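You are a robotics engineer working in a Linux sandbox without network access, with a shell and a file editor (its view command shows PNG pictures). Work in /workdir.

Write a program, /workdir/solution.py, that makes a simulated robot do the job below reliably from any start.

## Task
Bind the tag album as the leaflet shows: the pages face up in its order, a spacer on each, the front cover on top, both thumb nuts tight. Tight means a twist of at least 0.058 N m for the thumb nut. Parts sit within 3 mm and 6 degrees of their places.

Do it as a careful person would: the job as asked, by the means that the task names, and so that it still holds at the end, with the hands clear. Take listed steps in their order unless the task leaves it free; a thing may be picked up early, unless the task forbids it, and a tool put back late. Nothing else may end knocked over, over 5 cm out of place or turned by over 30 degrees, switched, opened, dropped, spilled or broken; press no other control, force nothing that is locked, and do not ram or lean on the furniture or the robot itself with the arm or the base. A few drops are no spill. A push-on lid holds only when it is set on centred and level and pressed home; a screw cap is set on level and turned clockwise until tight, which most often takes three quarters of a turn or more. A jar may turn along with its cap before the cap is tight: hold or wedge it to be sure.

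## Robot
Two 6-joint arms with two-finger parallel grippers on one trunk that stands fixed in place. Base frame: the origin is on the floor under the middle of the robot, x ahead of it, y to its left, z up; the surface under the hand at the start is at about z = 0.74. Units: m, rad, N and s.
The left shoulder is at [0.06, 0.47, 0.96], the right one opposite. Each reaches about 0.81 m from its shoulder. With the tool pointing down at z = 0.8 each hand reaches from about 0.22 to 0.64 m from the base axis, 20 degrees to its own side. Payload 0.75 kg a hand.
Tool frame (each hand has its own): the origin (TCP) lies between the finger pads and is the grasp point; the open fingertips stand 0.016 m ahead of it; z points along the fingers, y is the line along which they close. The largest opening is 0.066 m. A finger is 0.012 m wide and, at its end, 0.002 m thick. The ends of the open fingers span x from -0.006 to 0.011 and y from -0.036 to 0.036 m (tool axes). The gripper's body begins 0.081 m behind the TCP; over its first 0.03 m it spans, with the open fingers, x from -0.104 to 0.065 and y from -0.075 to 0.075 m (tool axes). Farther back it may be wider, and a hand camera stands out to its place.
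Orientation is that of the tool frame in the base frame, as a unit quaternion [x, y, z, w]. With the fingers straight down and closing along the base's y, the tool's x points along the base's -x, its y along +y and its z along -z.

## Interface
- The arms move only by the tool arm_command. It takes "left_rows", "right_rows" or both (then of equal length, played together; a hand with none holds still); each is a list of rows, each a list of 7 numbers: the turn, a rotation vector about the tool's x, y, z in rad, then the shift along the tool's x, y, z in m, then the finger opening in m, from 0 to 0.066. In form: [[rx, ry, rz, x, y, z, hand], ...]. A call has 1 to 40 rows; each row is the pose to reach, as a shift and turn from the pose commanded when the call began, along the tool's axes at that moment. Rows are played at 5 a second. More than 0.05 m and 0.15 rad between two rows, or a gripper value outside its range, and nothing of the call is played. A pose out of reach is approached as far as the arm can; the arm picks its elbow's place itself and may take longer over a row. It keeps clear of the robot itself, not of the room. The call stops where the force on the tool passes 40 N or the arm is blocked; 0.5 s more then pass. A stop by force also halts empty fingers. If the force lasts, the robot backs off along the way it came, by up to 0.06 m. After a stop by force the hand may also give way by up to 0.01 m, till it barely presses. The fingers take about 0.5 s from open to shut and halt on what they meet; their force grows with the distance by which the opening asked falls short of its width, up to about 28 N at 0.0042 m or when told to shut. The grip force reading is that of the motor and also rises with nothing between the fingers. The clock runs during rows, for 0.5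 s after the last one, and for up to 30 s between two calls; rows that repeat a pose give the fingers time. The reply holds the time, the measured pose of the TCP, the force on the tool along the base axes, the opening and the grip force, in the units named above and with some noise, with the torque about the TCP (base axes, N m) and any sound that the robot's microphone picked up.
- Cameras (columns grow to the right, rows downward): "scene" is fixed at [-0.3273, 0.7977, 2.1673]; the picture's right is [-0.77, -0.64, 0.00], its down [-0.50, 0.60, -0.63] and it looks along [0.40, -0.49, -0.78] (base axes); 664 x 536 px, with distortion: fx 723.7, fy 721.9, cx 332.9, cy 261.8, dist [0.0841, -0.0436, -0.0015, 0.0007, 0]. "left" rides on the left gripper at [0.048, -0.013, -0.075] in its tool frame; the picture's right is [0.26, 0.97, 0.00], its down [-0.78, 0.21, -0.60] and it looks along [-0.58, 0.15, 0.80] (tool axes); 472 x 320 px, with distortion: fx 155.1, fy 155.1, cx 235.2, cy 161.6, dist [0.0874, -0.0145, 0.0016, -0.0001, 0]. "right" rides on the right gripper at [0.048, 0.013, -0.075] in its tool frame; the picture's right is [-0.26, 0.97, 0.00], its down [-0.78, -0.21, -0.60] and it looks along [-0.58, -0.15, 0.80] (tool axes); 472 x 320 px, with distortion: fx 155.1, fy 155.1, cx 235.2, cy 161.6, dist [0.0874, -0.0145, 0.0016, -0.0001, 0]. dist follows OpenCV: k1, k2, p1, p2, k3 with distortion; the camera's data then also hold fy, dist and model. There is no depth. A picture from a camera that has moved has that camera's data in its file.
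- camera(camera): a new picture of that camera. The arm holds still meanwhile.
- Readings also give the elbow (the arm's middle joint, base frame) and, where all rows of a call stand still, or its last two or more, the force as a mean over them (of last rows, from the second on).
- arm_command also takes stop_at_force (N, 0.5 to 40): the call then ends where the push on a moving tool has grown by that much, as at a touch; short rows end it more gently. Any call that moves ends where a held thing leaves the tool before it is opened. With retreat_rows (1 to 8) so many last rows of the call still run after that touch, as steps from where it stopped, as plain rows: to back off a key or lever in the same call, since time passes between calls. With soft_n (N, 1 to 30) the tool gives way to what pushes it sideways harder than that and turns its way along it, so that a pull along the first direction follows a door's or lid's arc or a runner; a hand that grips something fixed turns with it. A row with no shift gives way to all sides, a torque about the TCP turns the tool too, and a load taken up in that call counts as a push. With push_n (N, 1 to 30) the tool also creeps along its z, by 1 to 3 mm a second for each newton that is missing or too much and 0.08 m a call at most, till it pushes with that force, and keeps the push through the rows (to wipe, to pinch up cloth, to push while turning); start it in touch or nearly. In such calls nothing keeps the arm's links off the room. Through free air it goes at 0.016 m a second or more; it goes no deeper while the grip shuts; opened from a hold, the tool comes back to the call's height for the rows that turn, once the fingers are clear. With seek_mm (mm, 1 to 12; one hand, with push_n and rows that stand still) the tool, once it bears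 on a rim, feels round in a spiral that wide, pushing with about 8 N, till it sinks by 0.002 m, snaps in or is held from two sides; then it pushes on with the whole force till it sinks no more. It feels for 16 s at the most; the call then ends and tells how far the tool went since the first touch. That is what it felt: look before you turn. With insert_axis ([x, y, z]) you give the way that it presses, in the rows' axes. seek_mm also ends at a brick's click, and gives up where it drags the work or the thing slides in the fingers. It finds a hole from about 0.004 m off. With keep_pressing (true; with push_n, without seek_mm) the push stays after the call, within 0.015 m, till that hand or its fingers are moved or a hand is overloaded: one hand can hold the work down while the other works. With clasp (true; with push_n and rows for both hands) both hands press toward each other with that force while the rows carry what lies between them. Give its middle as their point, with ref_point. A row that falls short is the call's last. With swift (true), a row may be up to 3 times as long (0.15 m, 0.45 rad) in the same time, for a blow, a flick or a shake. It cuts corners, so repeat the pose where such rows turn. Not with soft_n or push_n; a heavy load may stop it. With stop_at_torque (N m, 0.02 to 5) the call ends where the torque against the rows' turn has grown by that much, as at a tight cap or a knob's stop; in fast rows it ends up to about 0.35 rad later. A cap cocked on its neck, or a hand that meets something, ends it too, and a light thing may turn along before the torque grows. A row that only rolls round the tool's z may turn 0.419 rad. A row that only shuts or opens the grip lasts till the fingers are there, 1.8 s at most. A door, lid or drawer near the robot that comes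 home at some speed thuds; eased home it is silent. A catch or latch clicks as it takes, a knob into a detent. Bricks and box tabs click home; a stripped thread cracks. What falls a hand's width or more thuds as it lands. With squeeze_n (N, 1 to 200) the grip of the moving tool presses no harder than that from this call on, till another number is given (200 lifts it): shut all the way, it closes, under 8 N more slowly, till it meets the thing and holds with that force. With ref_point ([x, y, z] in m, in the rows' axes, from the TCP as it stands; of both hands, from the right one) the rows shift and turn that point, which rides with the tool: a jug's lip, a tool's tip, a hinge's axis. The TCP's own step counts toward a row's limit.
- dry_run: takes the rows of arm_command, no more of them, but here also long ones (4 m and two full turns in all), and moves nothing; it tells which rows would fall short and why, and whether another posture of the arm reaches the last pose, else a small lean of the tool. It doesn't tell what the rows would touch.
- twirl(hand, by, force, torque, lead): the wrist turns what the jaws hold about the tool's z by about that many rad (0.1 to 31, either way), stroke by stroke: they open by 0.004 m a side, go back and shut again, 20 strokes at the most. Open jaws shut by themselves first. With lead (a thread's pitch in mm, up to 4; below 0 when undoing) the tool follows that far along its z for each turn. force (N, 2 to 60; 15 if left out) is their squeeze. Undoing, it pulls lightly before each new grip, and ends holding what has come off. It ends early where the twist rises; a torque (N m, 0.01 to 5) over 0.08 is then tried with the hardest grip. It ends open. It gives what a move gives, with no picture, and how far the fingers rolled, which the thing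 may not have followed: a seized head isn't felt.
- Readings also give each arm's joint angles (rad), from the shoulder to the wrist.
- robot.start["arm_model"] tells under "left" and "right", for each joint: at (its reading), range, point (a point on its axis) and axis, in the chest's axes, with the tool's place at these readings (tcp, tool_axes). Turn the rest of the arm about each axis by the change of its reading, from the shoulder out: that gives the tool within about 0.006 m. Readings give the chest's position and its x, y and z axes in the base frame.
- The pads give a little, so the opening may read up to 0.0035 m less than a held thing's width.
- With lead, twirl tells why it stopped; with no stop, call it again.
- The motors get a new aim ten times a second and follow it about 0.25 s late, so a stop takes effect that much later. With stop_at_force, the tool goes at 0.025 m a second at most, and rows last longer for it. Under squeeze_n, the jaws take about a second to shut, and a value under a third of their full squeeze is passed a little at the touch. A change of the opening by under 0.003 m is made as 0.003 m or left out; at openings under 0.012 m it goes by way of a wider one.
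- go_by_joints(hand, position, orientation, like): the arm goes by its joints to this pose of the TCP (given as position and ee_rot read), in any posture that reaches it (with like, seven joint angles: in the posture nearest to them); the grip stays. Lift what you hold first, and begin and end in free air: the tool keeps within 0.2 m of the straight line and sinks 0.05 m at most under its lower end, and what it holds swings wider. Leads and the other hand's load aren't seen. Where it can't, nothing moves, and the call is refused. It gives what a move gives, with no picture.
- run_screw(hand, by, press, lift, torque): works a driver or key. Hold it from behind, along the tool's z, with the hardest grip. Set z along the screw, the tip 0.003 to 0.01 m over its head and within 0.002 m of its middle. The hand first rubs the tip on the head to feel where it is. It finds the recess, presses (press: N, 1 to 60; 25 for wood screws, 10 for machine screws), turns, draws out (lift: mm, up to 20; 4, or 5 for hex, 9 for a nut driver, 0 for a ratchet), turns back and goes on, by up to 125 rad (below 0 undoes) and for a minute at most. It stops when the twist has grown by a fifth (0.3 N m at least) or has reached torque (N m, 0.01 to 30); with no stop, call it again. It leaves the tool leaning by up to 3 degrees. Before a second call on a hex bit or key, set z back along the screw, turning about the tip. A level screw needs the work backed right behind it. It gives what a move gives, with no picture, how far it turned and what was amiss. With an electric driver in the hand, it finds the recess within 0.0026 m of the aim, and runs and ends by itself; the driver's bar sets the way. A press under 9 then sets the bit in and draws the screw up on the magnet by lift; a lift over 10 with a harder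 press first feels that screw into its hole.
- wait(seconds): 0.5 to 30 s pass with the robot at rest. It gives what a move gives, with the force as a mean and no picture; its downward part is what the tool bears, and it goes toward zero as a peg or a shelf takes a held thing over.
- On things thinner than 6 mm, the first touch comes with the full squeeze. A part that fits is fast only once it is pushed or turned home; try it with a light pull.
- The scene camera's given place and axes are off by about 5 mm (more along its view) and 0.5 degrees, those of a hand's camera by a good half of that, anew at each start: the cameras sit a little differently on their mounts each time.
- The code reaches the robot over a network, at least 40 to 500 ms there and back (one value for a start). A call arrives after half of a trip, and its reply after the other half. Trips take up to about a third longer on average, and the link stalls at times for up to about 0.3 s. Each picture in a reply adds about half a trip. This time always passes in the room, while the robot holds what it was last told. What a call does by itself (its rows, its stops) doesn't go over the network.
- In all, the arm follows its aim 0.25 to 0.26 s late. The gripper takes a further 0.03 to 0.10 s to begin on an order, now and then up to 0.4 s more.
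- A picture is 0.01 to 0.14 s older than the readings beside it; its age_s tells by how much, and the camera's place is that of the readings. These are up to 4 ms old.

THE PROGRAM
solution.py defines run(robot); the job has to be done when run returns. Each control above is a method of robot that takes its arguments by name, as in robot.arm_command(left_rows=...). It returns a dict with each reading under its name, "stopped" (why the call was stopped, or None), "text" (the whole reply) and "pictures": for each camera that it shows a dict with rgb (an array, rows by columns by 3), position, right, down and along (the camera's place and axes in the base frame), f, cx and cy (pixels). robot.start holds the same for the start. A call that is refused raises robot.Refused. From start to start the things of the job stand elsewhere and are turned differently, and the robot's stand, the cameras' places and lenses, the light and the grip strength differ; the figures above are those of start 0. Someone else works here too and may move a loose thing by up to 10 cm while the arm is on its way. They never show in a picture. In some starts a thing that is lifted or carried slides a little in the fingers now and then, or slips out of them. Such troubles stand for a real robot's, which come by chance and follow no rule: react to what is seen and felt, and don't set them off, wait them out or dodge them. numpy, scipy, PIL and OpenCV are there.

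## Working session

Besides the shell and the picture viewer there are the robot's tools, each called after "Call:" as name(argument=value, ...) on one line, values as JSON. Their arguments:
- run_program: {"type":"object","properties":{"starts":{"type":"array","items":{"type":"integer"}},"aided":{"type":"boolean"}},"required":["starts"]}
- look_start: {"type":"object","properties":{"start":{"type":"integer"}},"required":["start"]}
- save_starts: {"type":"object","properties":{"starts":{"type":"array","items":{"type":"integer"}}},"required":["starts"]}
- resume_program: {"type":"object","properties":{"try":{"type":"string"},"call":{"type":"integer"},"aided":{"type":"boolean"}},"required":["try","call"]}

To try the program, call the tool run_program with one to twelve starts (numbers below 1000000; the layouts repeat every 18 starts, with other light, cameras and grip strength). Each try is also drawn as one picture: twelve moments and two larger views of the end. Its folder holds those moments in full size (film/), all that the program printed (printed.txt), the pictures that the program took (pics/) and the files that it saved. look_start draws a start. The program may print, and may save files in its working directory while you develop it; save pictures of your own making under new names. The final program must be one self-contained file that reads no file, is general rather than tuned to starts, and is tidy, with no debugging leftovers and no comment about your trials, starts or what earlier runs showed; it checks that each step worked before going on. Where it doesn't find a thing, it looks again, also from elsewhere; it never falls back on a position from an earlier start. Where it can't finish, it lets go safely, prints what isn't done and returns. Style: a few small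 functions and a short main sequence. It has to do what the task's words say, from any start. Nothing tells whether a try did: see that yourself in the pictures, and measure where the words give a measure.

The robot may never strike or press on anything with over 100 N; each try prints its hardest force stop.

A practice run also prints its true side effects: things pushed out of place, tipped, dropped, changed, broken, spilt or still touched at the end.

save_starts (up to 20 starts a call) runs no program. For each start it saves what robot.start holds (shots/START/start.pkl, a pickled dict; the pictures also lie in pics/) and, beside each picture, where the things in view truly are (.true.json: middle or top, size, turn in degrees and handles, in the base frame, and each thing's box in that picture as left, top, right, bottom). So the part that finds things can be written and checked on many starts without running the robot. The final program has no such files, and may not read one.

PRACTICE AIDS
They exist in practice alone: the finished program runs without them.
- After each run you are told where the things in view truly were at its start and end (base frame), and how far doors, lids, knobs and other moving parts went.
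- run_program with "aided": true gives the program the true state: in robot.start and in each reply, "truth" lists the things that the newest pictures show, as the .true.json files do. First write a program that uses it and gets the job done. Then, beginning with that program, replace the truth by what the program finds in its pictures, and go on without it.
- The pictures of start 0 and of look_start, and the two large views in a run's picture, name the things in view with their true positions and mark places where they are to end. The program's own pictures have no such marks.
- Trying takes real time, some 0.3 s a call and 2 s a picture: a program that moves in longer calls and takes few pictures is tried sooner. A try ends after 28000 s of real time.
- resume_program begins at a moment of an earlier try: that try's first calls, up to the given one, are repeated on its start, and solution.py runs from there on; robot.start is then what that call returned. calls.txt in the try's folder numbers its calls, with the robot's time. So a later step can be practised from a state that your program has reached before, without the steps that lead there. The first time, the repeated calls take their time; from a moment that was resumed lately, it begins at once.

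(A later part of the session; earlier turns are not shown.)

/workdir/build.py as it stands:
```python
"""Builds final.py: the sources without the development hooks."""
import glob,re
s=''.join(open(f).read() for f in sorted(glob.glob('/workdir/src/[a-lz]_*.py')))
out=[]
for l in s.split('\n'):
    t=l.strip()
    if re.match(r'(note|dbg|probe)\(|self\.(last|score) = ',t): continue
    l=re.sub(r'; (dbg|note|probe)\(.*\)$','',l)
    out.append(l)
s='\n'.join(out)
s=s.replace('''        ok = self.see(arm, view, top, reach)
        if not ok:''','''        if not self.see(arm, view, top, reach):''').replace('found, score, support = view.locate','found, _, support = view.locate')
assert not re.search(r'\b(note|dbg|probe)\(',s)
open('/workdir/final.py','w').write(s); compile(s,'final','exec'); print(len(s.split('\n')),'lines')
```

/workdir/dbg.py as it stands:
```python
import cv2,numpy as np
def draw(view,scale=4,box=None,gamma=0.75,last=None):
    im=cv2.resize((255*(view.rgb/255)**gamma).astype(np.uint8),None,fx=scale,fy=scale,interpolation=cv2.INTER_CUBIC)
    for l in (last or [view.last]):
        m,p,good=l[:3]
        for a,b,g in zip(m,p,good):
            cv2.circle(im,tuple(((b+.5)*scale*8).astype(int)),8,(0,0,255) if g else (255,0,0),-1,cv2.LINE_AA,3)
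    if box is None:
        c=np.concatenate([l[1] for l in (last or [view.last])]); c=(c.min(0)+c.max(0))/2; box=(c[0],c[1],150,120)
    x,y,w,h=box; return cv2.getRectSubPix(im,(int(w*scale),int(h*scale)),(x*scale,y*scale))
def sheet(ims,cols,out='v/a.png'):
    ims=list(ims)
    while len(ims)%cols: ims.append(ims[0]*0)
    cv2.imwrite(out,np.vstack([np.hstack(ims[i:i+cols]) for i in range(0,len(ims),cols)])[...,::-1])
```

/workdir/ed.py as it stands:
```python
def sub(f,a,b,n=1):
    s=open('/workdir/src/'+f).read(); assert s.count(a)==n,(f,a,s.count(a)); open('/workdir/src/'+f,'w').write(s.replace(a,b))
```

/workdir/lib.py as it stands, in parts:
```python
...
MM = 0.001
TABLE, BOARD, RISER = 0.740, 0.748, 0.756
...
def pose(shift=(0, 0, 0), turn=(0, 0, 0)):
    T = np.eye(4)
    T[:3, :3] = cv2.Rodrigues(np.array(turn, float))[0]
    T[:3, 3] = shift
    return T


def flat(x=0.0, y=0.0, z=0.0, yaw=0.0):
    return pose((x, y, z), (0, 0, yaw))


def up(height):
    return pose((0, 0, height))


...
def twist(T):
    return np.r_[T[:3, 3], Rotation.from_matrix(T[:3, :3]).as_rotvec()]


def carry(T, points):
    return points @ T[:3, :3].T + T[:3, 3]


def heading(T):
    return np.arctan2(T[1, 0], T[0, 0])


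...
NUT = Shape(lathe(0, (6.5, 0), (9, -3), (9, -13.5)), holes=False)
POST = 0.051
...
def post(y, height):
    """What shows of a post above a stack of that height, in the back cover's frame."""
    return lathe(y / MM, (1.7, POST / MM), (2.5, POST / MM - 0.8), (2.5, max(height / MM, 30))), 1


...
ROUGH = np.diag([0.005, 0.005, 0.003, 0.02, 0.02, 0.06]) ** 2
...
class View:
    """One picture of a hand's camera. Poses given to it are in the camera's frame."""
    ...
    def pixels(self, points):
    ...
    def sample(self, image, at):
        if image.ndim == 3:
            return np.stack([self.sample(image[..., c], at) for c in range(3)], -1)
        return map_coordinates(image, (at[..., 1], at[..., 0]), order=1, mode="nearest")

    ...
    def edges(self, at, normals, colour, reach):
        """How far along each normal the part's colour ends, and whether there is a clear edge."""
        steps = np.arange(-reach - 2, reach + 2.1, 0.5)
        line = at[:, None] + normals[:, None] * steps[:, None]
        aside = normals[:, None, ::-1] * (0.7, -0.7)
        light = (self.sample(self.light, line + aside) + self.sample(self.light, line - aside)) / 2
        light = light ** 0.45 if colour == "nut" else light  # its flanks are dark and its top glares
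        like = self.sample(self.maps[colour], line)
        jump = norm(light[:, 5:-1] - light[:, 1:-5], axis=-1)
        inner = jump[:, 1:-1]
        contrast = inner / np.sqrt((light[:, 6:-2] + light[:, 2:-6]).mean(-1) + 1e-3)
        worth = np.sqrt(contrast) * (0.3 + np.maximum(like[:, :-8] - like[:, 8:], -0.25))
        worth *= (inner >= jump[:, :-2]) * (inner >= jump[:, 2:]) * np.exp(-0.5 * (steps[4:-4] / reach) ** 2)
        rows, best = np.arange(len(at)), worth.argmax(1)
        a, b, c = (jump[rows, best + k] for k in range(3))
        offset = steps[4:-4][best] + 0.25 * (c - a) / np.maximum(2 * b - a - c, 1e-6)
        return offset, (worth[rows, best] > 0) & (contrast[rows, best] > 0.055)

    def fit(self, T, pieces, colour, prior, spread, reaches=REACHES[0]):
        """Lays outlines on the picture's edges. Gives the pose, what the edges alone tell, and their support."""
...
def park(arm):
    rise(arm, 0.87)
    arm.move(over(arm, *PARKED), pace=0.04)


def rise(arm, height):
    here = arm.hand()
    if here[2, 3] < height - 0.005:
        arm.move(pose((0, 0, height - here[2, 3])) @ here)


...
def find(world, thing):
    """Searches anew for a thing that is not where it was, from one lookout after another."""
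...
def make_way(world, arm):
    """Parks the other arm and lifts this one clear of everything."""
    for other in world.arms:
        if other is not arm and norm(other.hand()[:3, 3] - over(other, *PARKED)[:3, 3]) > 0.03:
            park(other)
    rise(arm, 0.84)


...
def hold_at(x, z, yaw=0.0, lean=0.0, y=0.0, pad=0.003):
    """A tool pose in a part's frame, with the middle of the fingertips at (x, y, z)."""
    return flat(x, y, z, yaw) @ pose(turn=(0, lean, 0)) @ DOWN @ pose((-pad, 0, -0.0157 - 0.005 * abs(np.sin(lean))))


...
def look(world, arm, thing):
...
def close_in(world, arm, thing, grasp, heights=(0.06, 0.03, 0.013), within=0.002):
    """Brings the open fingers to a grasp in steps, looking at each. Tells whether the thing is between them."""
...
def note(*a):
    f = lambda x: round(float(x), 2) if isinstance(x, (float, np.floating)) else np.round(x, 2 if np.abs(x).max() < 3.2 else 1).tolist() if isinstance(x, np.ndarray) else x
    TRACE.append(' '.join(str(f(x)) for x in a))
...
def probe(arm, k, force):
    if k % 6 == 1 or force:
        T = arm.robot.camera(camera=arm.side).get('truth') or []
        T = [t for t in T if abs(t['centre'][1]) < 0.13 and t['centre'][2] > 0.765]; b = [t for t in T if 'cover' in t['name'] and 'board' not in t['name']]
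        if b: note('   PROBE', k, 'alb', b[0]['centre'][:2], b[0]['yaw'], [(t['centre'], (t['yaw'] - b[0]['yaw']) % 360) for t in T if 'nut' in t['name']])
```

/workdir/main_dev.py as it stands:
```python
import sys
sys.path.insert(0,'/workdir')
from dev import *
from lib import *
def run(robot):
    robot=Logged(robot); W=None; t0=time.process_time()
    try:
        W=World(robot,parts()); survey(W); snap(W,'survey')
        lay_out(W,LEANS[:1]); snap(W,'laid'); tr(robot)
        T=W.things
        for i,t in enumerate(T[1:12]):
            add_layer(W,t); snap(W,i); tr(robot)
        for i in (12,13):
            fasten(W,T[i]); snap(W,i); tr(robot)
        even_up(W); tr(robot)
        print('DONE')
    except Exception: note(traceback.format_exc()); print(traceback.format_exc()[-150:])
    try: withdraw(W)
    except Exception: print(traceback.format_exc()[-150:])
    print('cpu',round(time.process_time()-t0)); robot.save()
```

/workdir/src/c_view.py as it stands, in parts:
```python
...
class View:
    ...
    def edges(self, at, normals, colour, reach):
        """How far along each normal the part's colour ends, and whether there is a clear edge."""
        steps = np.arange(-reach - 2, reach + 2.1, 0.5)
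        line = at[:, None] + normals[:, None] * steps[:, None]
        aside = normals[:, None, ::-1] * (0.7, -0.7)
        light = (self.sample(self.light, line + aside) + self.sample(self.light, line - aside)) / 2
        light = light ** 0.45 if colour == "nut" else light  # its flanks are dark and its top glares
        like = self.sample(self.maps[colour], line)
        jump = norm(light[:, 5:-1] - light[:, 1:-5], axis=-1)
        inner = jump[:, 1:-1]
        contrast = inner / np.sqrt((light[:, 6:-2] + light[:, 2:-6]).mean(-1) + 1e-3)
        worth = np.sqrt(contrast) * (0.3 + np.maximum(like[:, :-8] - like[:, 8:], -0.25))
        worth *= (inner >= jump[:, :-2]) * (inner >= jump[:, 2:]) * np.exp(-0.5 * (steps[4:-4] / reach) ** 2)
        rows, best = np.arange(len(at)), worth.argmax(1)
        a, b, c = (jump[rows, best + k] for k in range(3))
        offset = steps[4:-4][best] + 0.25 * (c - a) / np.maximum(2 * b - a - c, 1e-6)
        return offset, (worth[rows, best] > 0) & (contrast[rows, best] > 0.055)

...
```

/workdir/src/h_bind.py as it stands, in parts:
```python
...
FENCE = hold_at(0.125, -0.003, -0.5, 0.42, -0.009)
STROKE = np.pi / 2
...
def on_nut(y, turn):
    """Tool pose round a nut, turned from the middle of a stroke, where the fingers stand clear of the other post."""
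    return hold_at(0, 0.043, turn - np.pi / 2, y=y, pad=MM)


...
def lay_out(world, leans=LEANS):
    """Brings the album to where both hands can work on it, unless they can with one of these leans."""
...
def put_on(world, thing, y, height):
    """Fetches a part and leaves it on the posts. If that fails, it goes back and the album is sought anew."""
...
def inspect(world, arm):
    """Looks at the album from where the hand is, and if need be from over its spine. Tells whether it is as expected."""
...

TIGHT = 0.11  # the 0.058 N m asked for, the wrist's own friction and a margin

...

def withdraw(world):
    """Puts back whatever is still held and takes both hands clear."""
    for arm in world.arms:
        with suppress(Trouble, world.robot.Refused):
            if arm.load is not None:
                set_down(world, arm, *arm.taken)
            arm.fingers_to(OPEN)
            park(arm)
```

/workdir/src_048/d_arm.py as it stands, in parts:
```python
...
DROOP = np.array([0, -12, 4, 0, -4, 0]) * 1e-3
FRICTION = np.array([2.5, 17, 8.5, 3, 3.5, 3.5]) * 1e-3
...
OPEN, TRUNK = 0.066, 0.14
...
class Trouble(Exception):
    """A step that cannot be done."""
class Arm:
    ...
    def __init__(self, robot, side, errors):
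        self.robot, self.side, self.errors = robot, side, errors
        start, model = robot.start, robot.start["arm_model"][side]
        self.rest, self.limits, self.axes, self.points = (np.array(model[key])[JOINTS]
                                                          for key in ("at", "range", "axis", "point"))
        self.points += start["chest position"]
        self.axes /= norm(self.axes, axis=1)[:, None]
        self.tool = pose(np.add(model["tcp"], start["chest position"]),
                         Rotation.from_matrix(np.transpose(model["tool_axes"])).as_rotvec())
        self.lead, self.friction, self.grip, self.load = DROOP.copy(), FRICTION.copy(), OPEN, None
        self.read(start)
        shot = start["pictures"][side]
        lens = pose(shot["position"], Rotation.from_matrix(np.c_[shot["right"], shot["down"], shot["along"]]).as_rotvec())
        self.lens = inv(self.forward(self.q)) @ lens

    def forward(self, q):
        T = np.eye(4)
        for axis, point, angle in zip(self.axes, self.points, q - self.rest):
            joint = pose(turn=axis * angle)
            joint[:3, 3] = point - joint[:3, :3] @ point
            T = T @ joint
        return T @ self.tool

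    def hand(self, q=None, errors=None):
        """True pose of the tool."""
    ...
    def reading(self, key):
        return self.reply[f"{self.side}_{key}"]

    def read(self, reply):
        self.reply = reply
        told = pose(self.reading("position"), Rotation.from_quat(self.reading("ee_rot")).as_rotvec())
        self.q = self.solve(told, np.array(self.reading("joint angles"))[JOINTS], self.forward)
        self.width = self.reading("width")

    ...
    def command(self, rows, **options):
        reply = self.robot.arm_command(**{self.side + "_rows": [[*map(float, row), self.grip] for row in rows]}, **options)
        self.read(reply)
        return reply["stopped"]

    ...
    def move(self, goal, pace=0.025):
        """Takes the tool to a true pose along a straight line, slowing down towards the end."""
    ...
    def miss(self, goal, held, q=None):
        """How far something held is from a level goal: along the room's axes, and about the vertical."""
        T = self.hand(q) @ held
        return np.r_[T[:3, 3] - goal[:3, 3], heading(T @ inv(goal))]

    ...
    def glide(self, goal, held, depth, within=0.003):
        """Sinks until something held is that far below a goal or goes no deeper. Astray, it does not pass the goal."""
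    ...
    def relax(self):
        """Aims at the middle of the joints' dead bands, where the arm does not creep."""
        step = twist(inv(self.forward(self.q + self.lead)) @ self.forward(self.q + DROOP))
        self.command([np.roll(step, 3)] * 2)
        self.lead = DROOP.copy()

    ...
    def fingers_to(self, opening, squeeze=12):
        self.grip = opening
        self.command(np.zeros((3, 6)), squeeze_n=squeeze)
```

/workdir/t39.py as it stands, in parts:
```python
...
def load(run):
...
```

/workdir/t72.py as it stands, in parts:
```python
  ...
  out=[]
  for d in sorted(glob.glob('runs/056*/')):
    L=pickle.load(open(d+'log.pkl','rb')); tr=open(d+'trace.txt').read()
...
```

View /workdir/v/a.png

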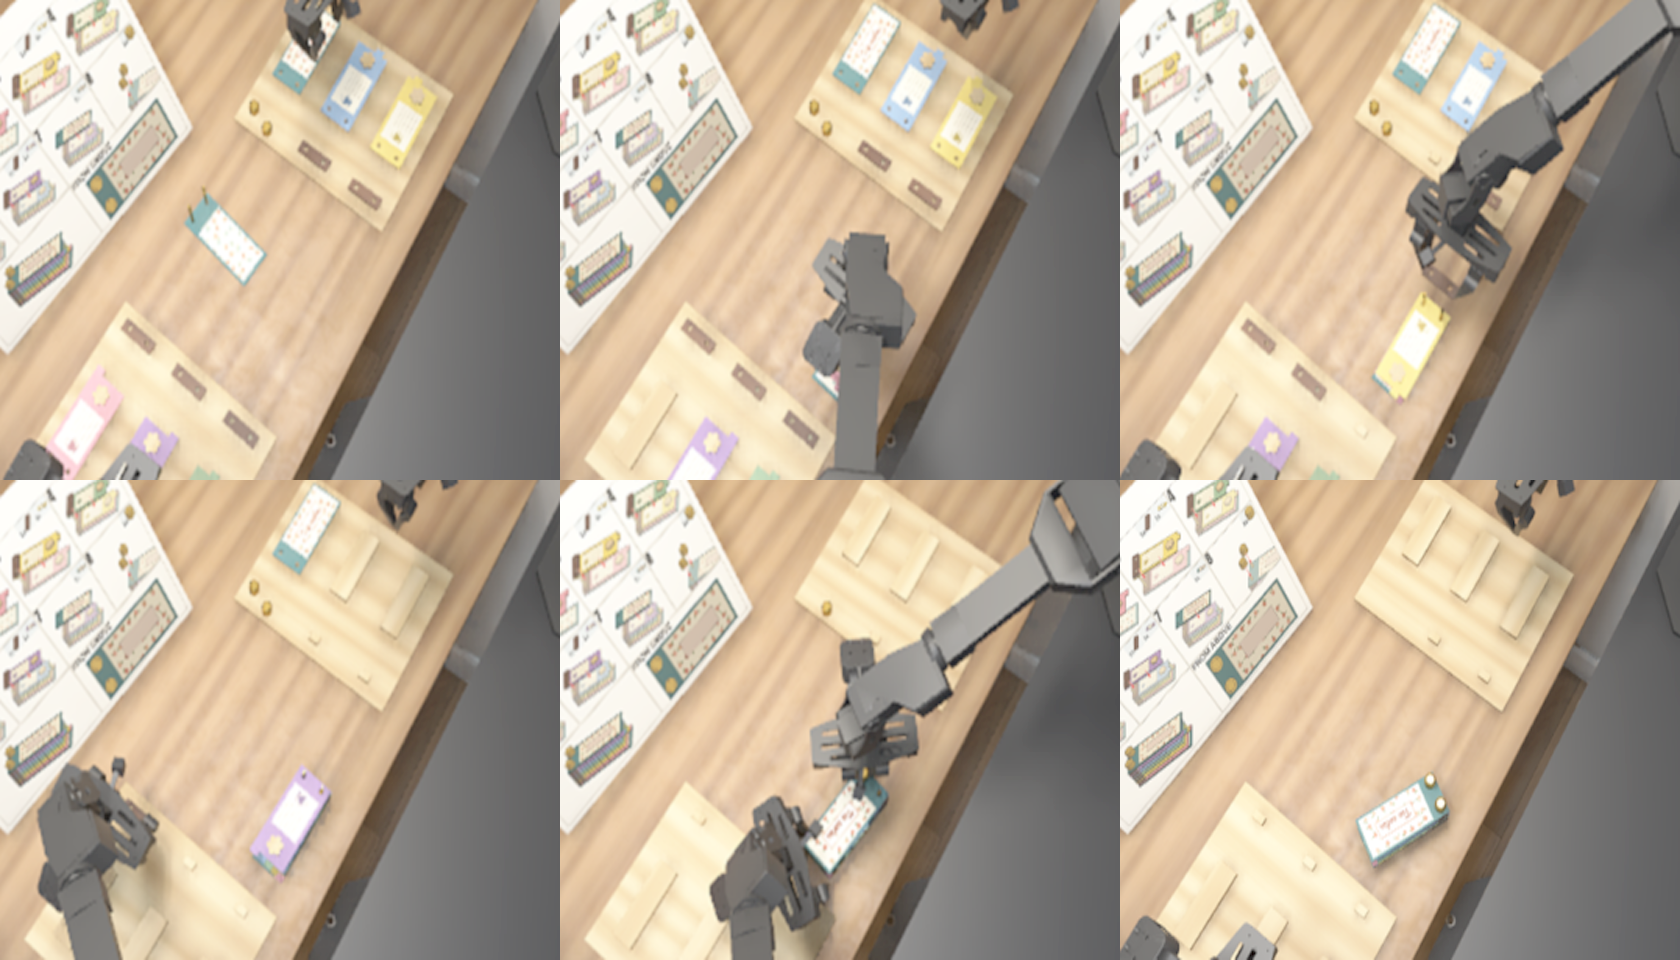

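```bash
cd /workdir; python3 - <<'E'
from ed import sub
s=open('src/h_bind.py').read()
a=s.index('TIGHT = 0.11'); b=s.index('def withdraw')
new='''TIGHT = 0.085  # the 0.058 N m asked for and a margin, over and above the wrist's own friction
SNUG = pose((-0.005, 0.007, 0)) @ FENCE


def fence(world, arm):
    """Stands a finger on the table against the album's free end, so that the album cannot turn along with a nut."""
    album = world.album
    make_way(world, arm)
    arm.grip = OPEN
    arm.move(album.pose @ hold_at(0.075, 0.075, -0.5, 0.25))
    if not look(world, arm, album):
        return False
    for height in (0.06, 0.016):
        arm.move(up(height) @ album.pose @ FENCE)
    arm.glide(album.pose, inv(SNUG), MM)
    arm.relax()
    note('fence', arm.miss(album.pose, inv(SNUG)) * 1e3)
    return arm.miss(album.pose, inv(SNUG))[2] < BOARD - TABLE + 0.004


def on_flats(arm):
    return 0.0145 < arm.width < 0.02


def turn_nut(arm, step):
    """Turns the gripped nut on. Gives its twist, beyond what the wrist commonly reads when turning."""
    arm.command([(0, 0, step, 0, 0, 0)])
    arm.twists.append(-arm.forward(arm.q)[:3, 2] @ arm.reading("ft_torque"))
    return arm.twists[-1] - np.clip(np.median(arm.twists), 0.02, 0.05)


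def stroke(arm):
    """One grip's turn. Where the nut resists, short steps measure its twist. Gives the angle and whether it is tight."""
    angle = 0.0
    while angle < STROKE - 0.1 and on_flats(arm):
        twists = [turn_nut(arm, 0.16)]
        while len(twists) < 4 and np.mean(twists) > 0.6 * TIGHT:
            twists.append(turn_nut(arm, 0.04))
        angle += 0.12 + 0.04 * len(twists)
        if len(twists) == 4 and np.mean(twists) >= TIGHT and on_flats(arm):
            return angle, True
    return angle, False


def screw_down(world, y):
    """Turns a nut stroke by stroke. Gives the angle that the fingers have turned if it has become tight."""
    arm, start, total = world.worker, world.album.pose @ on_nut(y, STROKE / 2), 0.0
    for _ in range(45):
        back = twist(inv(arm.hand()) @ start)
        arm.command([(0, 0, back[5] * share, *0.4 * back[:3]) for share in np.linspace(0, 1, 6)])
        arm.fingers_to(0.0, 25)
        if not total and MM < arm.width < 0.007:
            world.bare.insert(0, y)
        note('grip', n := len(arm.twists), w := arm.width, arm.reading('grasp_force'))
        angle, tight = stroke(arm)
        total, lost = total + angle, not on_flats(arm)
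        note('stroke', round(np.degrees(total)), back[:3] * 1e3, w * 1e3, arm.width * 1e3, np.array(arm.twists[n:] + [0]))
        arm.fingers_to(0.027); probe(arm, 0, len(arm.twists) - n > 12 or tight or lost or total < 2)
        if tight or lost:
            return total if tight else None
    return None


def tighten(world, y):
    """One hand keeps the album from turning while the other screws down the nut on a post."""
    album, helper, worker, angle = world.album, world.helper, world.worker, None
    if not inspect(world, worker):
        find(world, album)
    lay_out(world)
    if fence(world, helper):
        worker.grip = 0.027
        if close_in(world, worker, album, on_nut(y, -STROKE / 2), (0.06, 0.022)):
            worker.relax(); probe(worker, 0, True)
            angle = screw_down(world, y)
        rise(worker, 0.86)
        for shift in ((0.006, -0.012, 0.004), (0.02, 0, 0.02)):
            helper.move(pose(carry(flat(yaw=heading(album.pose)), np.array(shift))) @ helper.hand())
    park(helper)
    note('tighten', y, angle)
    return angle


def fasten(world, nut):
    y = world.bare[0]
    for _ in range(6):
        if y in world.bare:
            put_on(world, nut, y, POST + 0.007)
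            world.bare.remove(y)
        if tighten(world, y):
            return
    raise Trouble("a thumb nut is not tight")


def even_up(world):
    """Each nut presses the stack away from under the other, so they take turns till both are tight at once."""
    y, firm = -0.017, 0
    for _ in range(12):
        angle = tighten(world, y)
        if angle:
            y, firm = -y, firm + 1 if angle < STROKE / 2 else 0
        if firm == 2:
            return
    raise Trouble("the thumb nuts do not stay tight")


'''
open('src/h_bind.py','w').write(s[:a]+new+s[b:])
sub('d_arm.py','''        self.lead, self.friction, self.grip, self.load = DROOP.copy(), FRICTION.copy(), OPEN, None
''','''        self.lead, self.friction, self.grip, self.load, self.twists = DROOP.copy(), FRICTION.copy(), OPEN, None, []
''')
E
sh mk.sh; python3 build.py; grep -n "" runs/056_start425/trace.txt | grep -v "glide\|see " | sed -n '38,75p' | cut -c1-150;  grep -n "" runs/056_start419/trace.txt | grep -v "glide\|see \|stroke\|grip\|PROBE" | awk '/SNAP 12/{c=1} c' | head -60 | cut -c1-110
```

```text
1246 lines
124:low 45.83 [0.1, 1.8, -45.9, -2.7]
127:SNAP 1 log 148 clock None
128:   TRUTH [(' cover', [0.306, 0.033, 0.767], 85.0, 0), ('m page', [0.306, 0.032, 0.747], 85.0, 0), ('spacer', [0.302, -0.023, 0.748], -96.0, 0)]
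129:plan yellow page right 0.06 [0.0, 0.0, 0.0] False
140:take yellow page right [-1.3, -1.1, 0.5, 7.0, -2.1, 0.1]
141:width 57.4
142:in hand yellow page 0.93 [0.1, -1.6, 0.4, -9.6, -1.2, 14.4]
143:STOPPED 166 stopped in row 8 (right hand): the held thing left the tool; the commanded pose is now the measured one
144:in hand yellow page 0.39 [-0.3, -1.3, -1.9, -9.9, 33.6, 7.7]
145:NOT THREADED yellow page
146:set down yellow page False
147:find pink page True 0.69
148:find yellow page False 0.26
149:find yellow page False 0.2
150:find yellow page False 0.24
151:find yellow page False 0.03
152:find yellow page False 0.28
153:find yellow page False 0.16
154:find yellow page False 0.04
155:find yellow page True 0.87
156:plan yellow page right 0.06 [0.0, 0.0, 0.0] False
167:take yellow page right [1.32, -0.81, -0.55, -2.44, -2.06, 1.79]
168:width 57.4
169:in hand yellow page 0.92 [0.1, -2.6, 0.1, -5.3, 3.7, 18.7]
170:in hand yellow page 0.95 [0.1, -2.6, -0.0, -12.2, 3.8, 18.8]
173:album moved True [1.1, 0.7, -0.0, 0.1, 0.3, 4.7]
180:in hand yellow page 0.94 [-0.1, -2.6, 0.2, -12.0, 6.5, 18.2]
181:depth 3.0 [-0.5, -0.1, -3.9, -6.1] [-0.14, 0.02, 0.25, 0.21, 2.67, -0.51]
186:in hand yellow page 0.94 [-0.1, -2.5, 0.2, -14.9, 6.2, 18.1]
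187:depth 8.0 [0.3, -0.5, -9.7, 6.4] [0.0, 0.01, -0.04, -2.82, -0.21, -0.18]
193:in hand yellow page 0.95 [-0.1, -2.6, 0.2, -12.8, 5.7, 18.4]
194:depth 17.0 [-0.3, 0.0, -18.2, -3.6] [-0.02, -0.05, -0.03, 2.06, -0.59, 0.34]
195:low 42.59 [0.5, -0.4, -40.0, 1.4]
198:SNAP 2 log 231 clock None
199:   TRUTH [(' cover', [0.306, 0.034, 0.767], 85.0, 0), ('m page', [0.307, 0.033, 0.747], 85.0, 0), ('spacer', [0.303, -0.023, 0.748], -95.0, 0), ('
200:plan spacer left 0.06 [0.0, 0.3, 0.0] False
210:take spacer left [0.2, 1.8, -0.4, 1.2, -12.0, 7.4]
211:width 57.4
750:SNAP 12 log 896 clock 1396.2
751:   TRUTH [(' cover', [0.395, 0.021, 0.767], 72.0, 0), ('m page', [0.394, 0.021, 0.746], 73.0, 0), ('spacer
752:plan thumb nut right 0.02 [0.0, -0.15, 0.0] [0.42, -0.11, 0.75, 0.0, 0.0, 0.0]
763:take thumb nut right [0.8, 0.2, 0.8, -5.2, 1.5, -13.4]
764:width 17.1
765:in hand thumb nut 1.0 [0.36, 0.44, -0.19, 0.22, 1.52, 0.44]
766:in hand thumb nut 1.0 [0.42, 0.56, -0.15, -0.02, 0.41, 0.52]
772:set down thumb nut True
773:plan thumb nut right 0.02 [0.0, 0.0, 0.0] False
776:find thumb nut True 0.74
777:plan thumb nut right 0.02 [0.0, 0.0, 0.0] False
780:find thumb nut True 0.69
781:plan thumb nut right 0.02 [0.0, 0.0, 0.0] False
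784:find thumb nut False 0.24
785:find thumb nut False 0.26
786:find thumb nut True 0.72
787:plan thumb nut right 0.02 [0.0, 0.0, 0.0] False
790:find thumb nut True 0.72
791:plan thumb nut right 0.02 [0.0, 0.0, 0.0] False
794:find thumb nut False 0.22
795:find thumb nut True 0.62
796:plan thumb nut right 0.02 [0.0, 0.0, 0.0] False
808:take thumb nut right [-0.6, -0.8, 0.7, -21.8, -2.5, 2.9]
809:width 16.8
810:in hand thumb nut 0.82 [0.37, -0.28, -0.56, 0.21, -1.91, -0.07]
811:in hand thumb nut 1.0 [0.06, -0.19, 0.56, 0.05, -0.34, 0.01]
814:album moved True [4.1, 8.9, -0.0, -0.0, 0.1, -168.1]
815:in hand thumb nut 0.88 [0.03, -0.34, 0.68, 0.3, -0.41, 0.14]
818:album moved True [-0.1, 1.1, 0.0, -0.1, 0.1, -4.5]
827:in hand thumb nut 1.0 [-0.14, -0.44, 1.6, 0.74, 0.23, 0.3]
828:depth 3.0 [-0.3, -1.0, -6.3, -0.9] [-0.17, -0.1, 0.92, 0.44, 0.65, 0.16]
832:in hand thumb nut 1.0 [-0.26, -0.4, 1.88, 0.66, 0.88, 0.33]
833:depth 6.5 [1.1, 0.9, -6.7, 0.0] [-0.12, 0.04, 0.27, -0.08, 0.65, 0.02]
835:home [1.1, 0.9, -6.7, 0.0]
849:fence [0.44, 0.0, 0.45, -1.79]
915:tighten 0.02 39.53
916:SNAP 13 log 1216 clock 1834.8
917:   TRUTH [(' cover', [0.401, 0.017, 0.767], 63.0, 0), ('m page', [0.4, 0.017, 0.746], 64.0, 0), ('spacer',
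929:fence [0.49, -0.03, 0.91, -2.99]
944:STOPPED 1254 stopped in row 2 (right hand): the held thing left the tool; the commanded pose is now the me
947:tighten -0.02 None
949:site [0.36, -0.02, 0.74, 0.0, 0.0, 1.5]
950:plan back cover right 0.05 [0.0, 0.0, 0.0] False
952:find front cover False 0.03
953:find front cover False 0.1
954:find front cover False 0.33
955:find front cover False 0.09
956:find front cover False 0.31
957:find front cover True 0.66
958:plan back cover right 0.05 [0.0, 0.0, 0.0] False
968:take back cover right [0.9, -0.2, -0.4, -8.3, 6.1, 1.2]
969:width 50.8
970:in hand back cover 0.66 [6.0, 4.9, 15.0, -29.7, 332.2, -26.3]
971:in hand back cover 0.62 [2.3, 3.8, 21.6, -40.8, 588.7, -41.4]
973:set down back cover True
983:fence [-0.59, 0.18, -1.47, 1.7]
999:STOPPED 1335 stopped in row 2 (right hand): the held thing left the tool; the commanded pose is now the me
1002:tighten -0.02 None
1013:fence [0.04, -0.31, -0.97, 0.88]
1029:STOPPED 1378 stopped in row 2 (right hand): the held thing left the tool; the commanded pose is now the m
```

```bash
cd /workdir; grep -n "" runs/056_start419/trace.txt | sed -n '773,801p' | cut -c1-110; python3 - <<'E'
import pickle,numpy as np,cv2
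from dbg import sheet
from lib import *
F=pickle.load(open('runs/056_start419/fits.pkl','rb')); L=pickle.load(open('runs/056_start419/log.pkl','rb'))
key={list(r['pictures'].values())[0]['rgb'][::16,::16].tobytes():list(r['pictures'].values())[0] for n,k,r in L if n=='camera'}
P=[key[np.asarray(rgb)[::16,::16].tobytes()] for tag,rgb,last,n in F if n in (774,775,779,798)]
ims=[np.array(p['rgb']) for p in P]+[(np.stack([v.maps['nut'],v.maps['board'],v.maps['table']],-1)*255).astype(np.uint8) for v in map(View,P)]
sheet([cv2.resize(i[40:200,140:340],None,fx=2,fy=2) for i in ims],len(P))
E
```

```text
773:plan thumb nut right 0.02 [0.0, 0.0, 0.0] False
774:  see thumb nut [1.0, 0.95] 0.69 [-2.0, -1.7, 0.1, 0.3, -0.0, 40.0]
775:  see thumb nut [1.0, 0.84] 0.48 [2.8, -0.3, 1.0, 0.3, 0.8, 7.4]
776:find thumb nut True 0.74
777:plan thumb nut right 0.02 [0.0, 0.0, 0.0] False
778:  see thumb nut [1.0, 0.95] 0.8 [0.8, -0.9, -2.2, 19.6, -25.3, -10.7]
779:  see thumb nut [1.0, 0.73] 0.45 [-2.9, 0.6, 5.3, -22.7, 3.1, 26.2]
780:find thumb nut True 0.69
781:plan thumb nut right 0.02 [0.0, 0.0, 0.0] False
782:  see thumb nut [1.0, 0.95] 0.73 [0.9, -2.0, -2.9, 24.0, -32.3, 40.5]
783:  see thumb nut [1.0, 0.73] None None
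784:find thumb nut False 0.24
785:find thumb nut False 0.26
786:find thumb nut True 0.72
787:plan thumb nut right 0.02 [0.0, 0.0, 0.0] False
788:  see thumb nut [1.0, 0.97] 0.69 [0.6, -0.7, -2.1, 2.4, -35.3, -14.0]
789:  see thumb nut [1.0, 0.82] 0.55 [3.1, -1.2, 2.2, 5.4, -2.1, 25.6]
790:find thumb nut True 0.72
791:plan thumb nut right 0.02 [0.0, 0.0, 0.0] False
792:  see thumb nut [1.0, 0.92] 0.77 [-0.0, -1.0, 0.5, 39.2, -13.2, 52.7]
793:  see thumb nut [1.0, 0.79] 0.52 [0.4, -0.0, 0.7, 1.1, -14.8, -32.9]
794:find thumb nut False 0.22
795:find thumb nut True 0.62
796:plan thumb nut right 0.02 [0.0, 0.0, 0.0] False
797:  see thumb nut [1.0, 0.95] 0.69 [-0.2, -0.8, -2.0, 39.5, -24.3, 35.3]
798:  see thumb nut [1.0, 0.76] 0.59 [-2.3, -1.2, 3.0, -1.1, -9.2, 3.2]
799:  see thumb nut [1.0, 0.81] 0.59 [2.5, 0.8, -0.1, 4.3, -8.8, -22.8]
800:   glide [-2.6, -0.7, 13.5, 15.6]
801:   glide [-1.0, -0.3, 11.4, 13.5]
```

View /workdir/v/a.png

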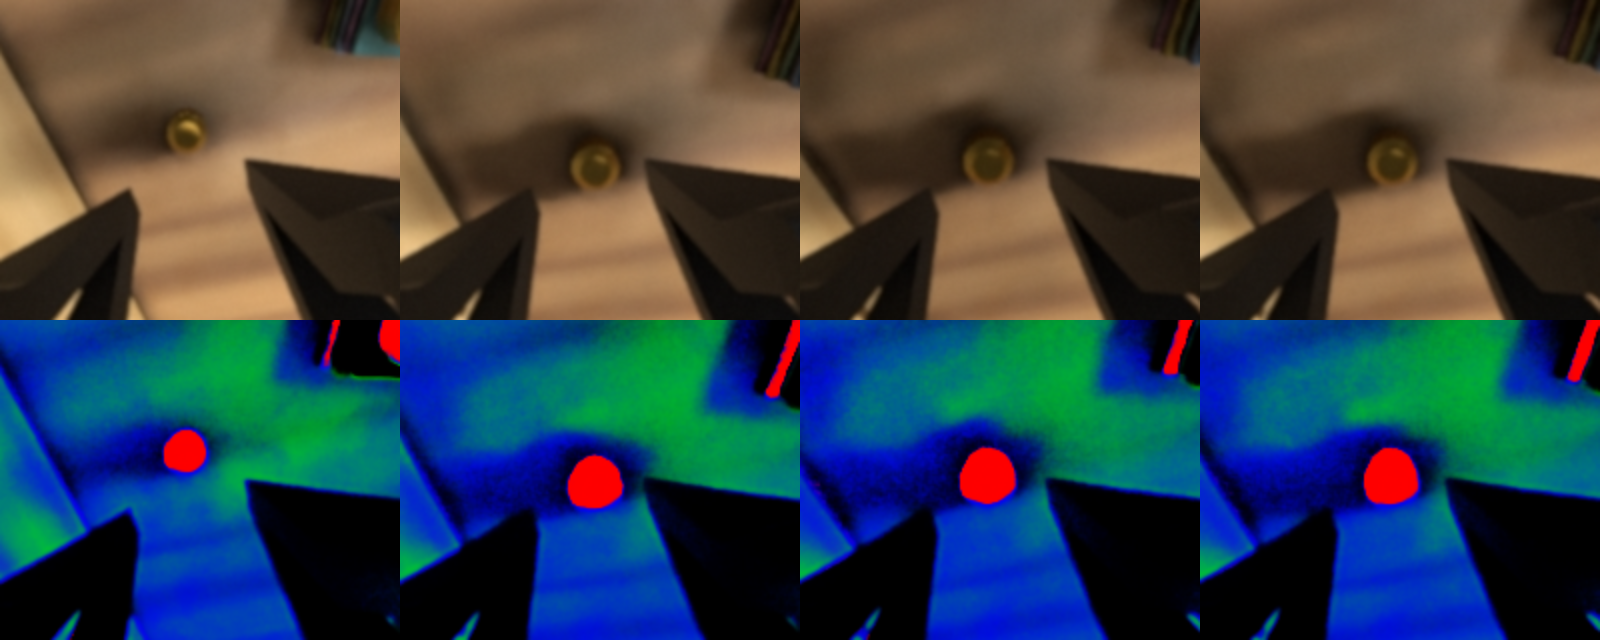

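```bash
cd /workdir; cat > t73.py <<'E'
"""support and pose of logged looks at nuts under the present edges()"""
import glob,pickle,os,numpy as np
from lib import *
if not os.path.exists('nutlooks.pkl'):
    out=[]
    for d in sorted(glob.glob('runs/056*/')+glob.glob('runs/048*/')):
        for tag,rgb,last,n in pickle.load(open(d+'fits.pkl','rb')):
            if tag=='thumb nut' and last is not None and last[7]=='nut' and last[5][2,3]<0.17: out.append((d,n,rgb,last[5],last[8],last[9],last[2].mean()))
    pickle.dump(out,open('nutlooks.pkl','wb'))
R=[]
for d,n,rgb,T,screens,shot,sup in pickle.load(open('nutlooks.pkl','rb')):
    v=View(dict(shot,rgb=rgb)); v.screens=screens
    f=v.fit(T,NUT.pieces,'nut',T,ROUGH)
    a,b=v.pixels(carry(T,np.array([0,0,-.007]))),v.pixels(carry(f[0],np.array([0,0,-.007])))
    R.append((sup,f[3],norm(a-b),(f[0][2,3]-T[2,3])*1e3))
R=np.array(R); print(len(R),'support',np.percentile(R[:,1],(0,2,5,20,50)).round(2),'px',np.percentile(R[:,2],(50,95,100)).round(2),'depth',np.percentile(R[:,3],(5,50,95)).round(1))
E
python3 t73.py 2>&1 | tail -3; cp lib.py lib0.py
for w in 0.08 0.15; do python3 - <<E
s=open('lib0.py').read()
s=s.replace('''        light = light ** 0.45 if colour == "nut" else light  # its flanks are dark and its top glares
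        like = self.sample(self.maps[colour], line)
        jump = norm(light[:, 5:-1] - light[:, 1:-5], axis=-1)
''','''        light = light ** 0.45 if colour == "nut" else light  # its flanks are dark and its top glares
        like = self.sample(self.maps[colour], line)
        jump = norm(light[:, 5:-1] - light[:, 1:-5], axis=-1)
        jump = np.hypot(jump, $w * (colour == "nut") * (like[:, 5:-1] - like[:, 1:-5]))
''')
open('lib.py','w').write(s)
E
echo $w; python3 t73.py 2>&1 | tail -3; python3 t70.py 2>&1 | tail -4; done; cp lib0.py lib.py
```

```text
256 support [0.52 0.55 0.72 0.84 0.91] px [0.03 0.26 3.82] depth [-1.6 -0.2  1.2]
0.08
256 support [0.35 0.7  0.76 0.86 0.93] px [0.15 0.9  4.94] depth [-3.5 -0.3  1.6]
now [-0.25  1.2  -3.41 -2.1   1.52  3.17]
gripped [ 0.84  0.94 -1.98 -0.44  2.    5.3 ]
x [ 0.05  0.21 -0.93 -0.22  0.37  0.49]
support [0.87 0.09 0.67 0.71 1.   1.  ]
0.15
256 support [0.55 0.69 0.73 0.85 0.92] px [0.32 1.11 4.79] depth [-4.9 -0.2  2.6]
now [-0.17  1.22 -3.24 -2.02  1.95  3.18]
gripped [ 0.84  0.94 -1.98 -0.44  2.    5.3 ]
x [ 0.11  0.2  -0.85 -0.18  0.34  0.55]
support [0.83 0.12 0.56 0.62 1.   1.  ]
```

```bash
cd /workdir; python3 - <<'E'
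from ed import sub
sub('c_view.py','''        light = light ** 0.45 if colour == "nut" else light  # its flanks are dark and its top glares
        like = self.sample(self.maps[colour], line)
        jump = norm(light[:, 5:-1] - light[:, 1:-5], axis=-1)
''','''        like = self.sample(self.maps[colour], line)
        if colour == "nut":  # its top glares, and its flanks are as dark as its shadow
            light = np.dstack([light ** 0.45, 0.07 * like])
        jump = norm(light[:, 5:-1] - light[:, 1:-5], axis=-1)
''')
sub('c_view.py','''(light[:, 6:-2] + light[:, 2:-6]).mean(-1)''','''(light[:, 6:-2, :3] + light[:, 2:-6, :3]).mean(-1)''')
E
sh mk.sh; python3 t73.py 2>&1 | tail -1; python3 build.py; cp main_dev.py solution.py; rm -rf src_056; cp -r src src_056
```

```text
256 support [0.44 0.71 0.74 0.87 0.94] px [0.13 0.88 4.38] depth [-3.2 -0.4  1.4]
1247 lines
```

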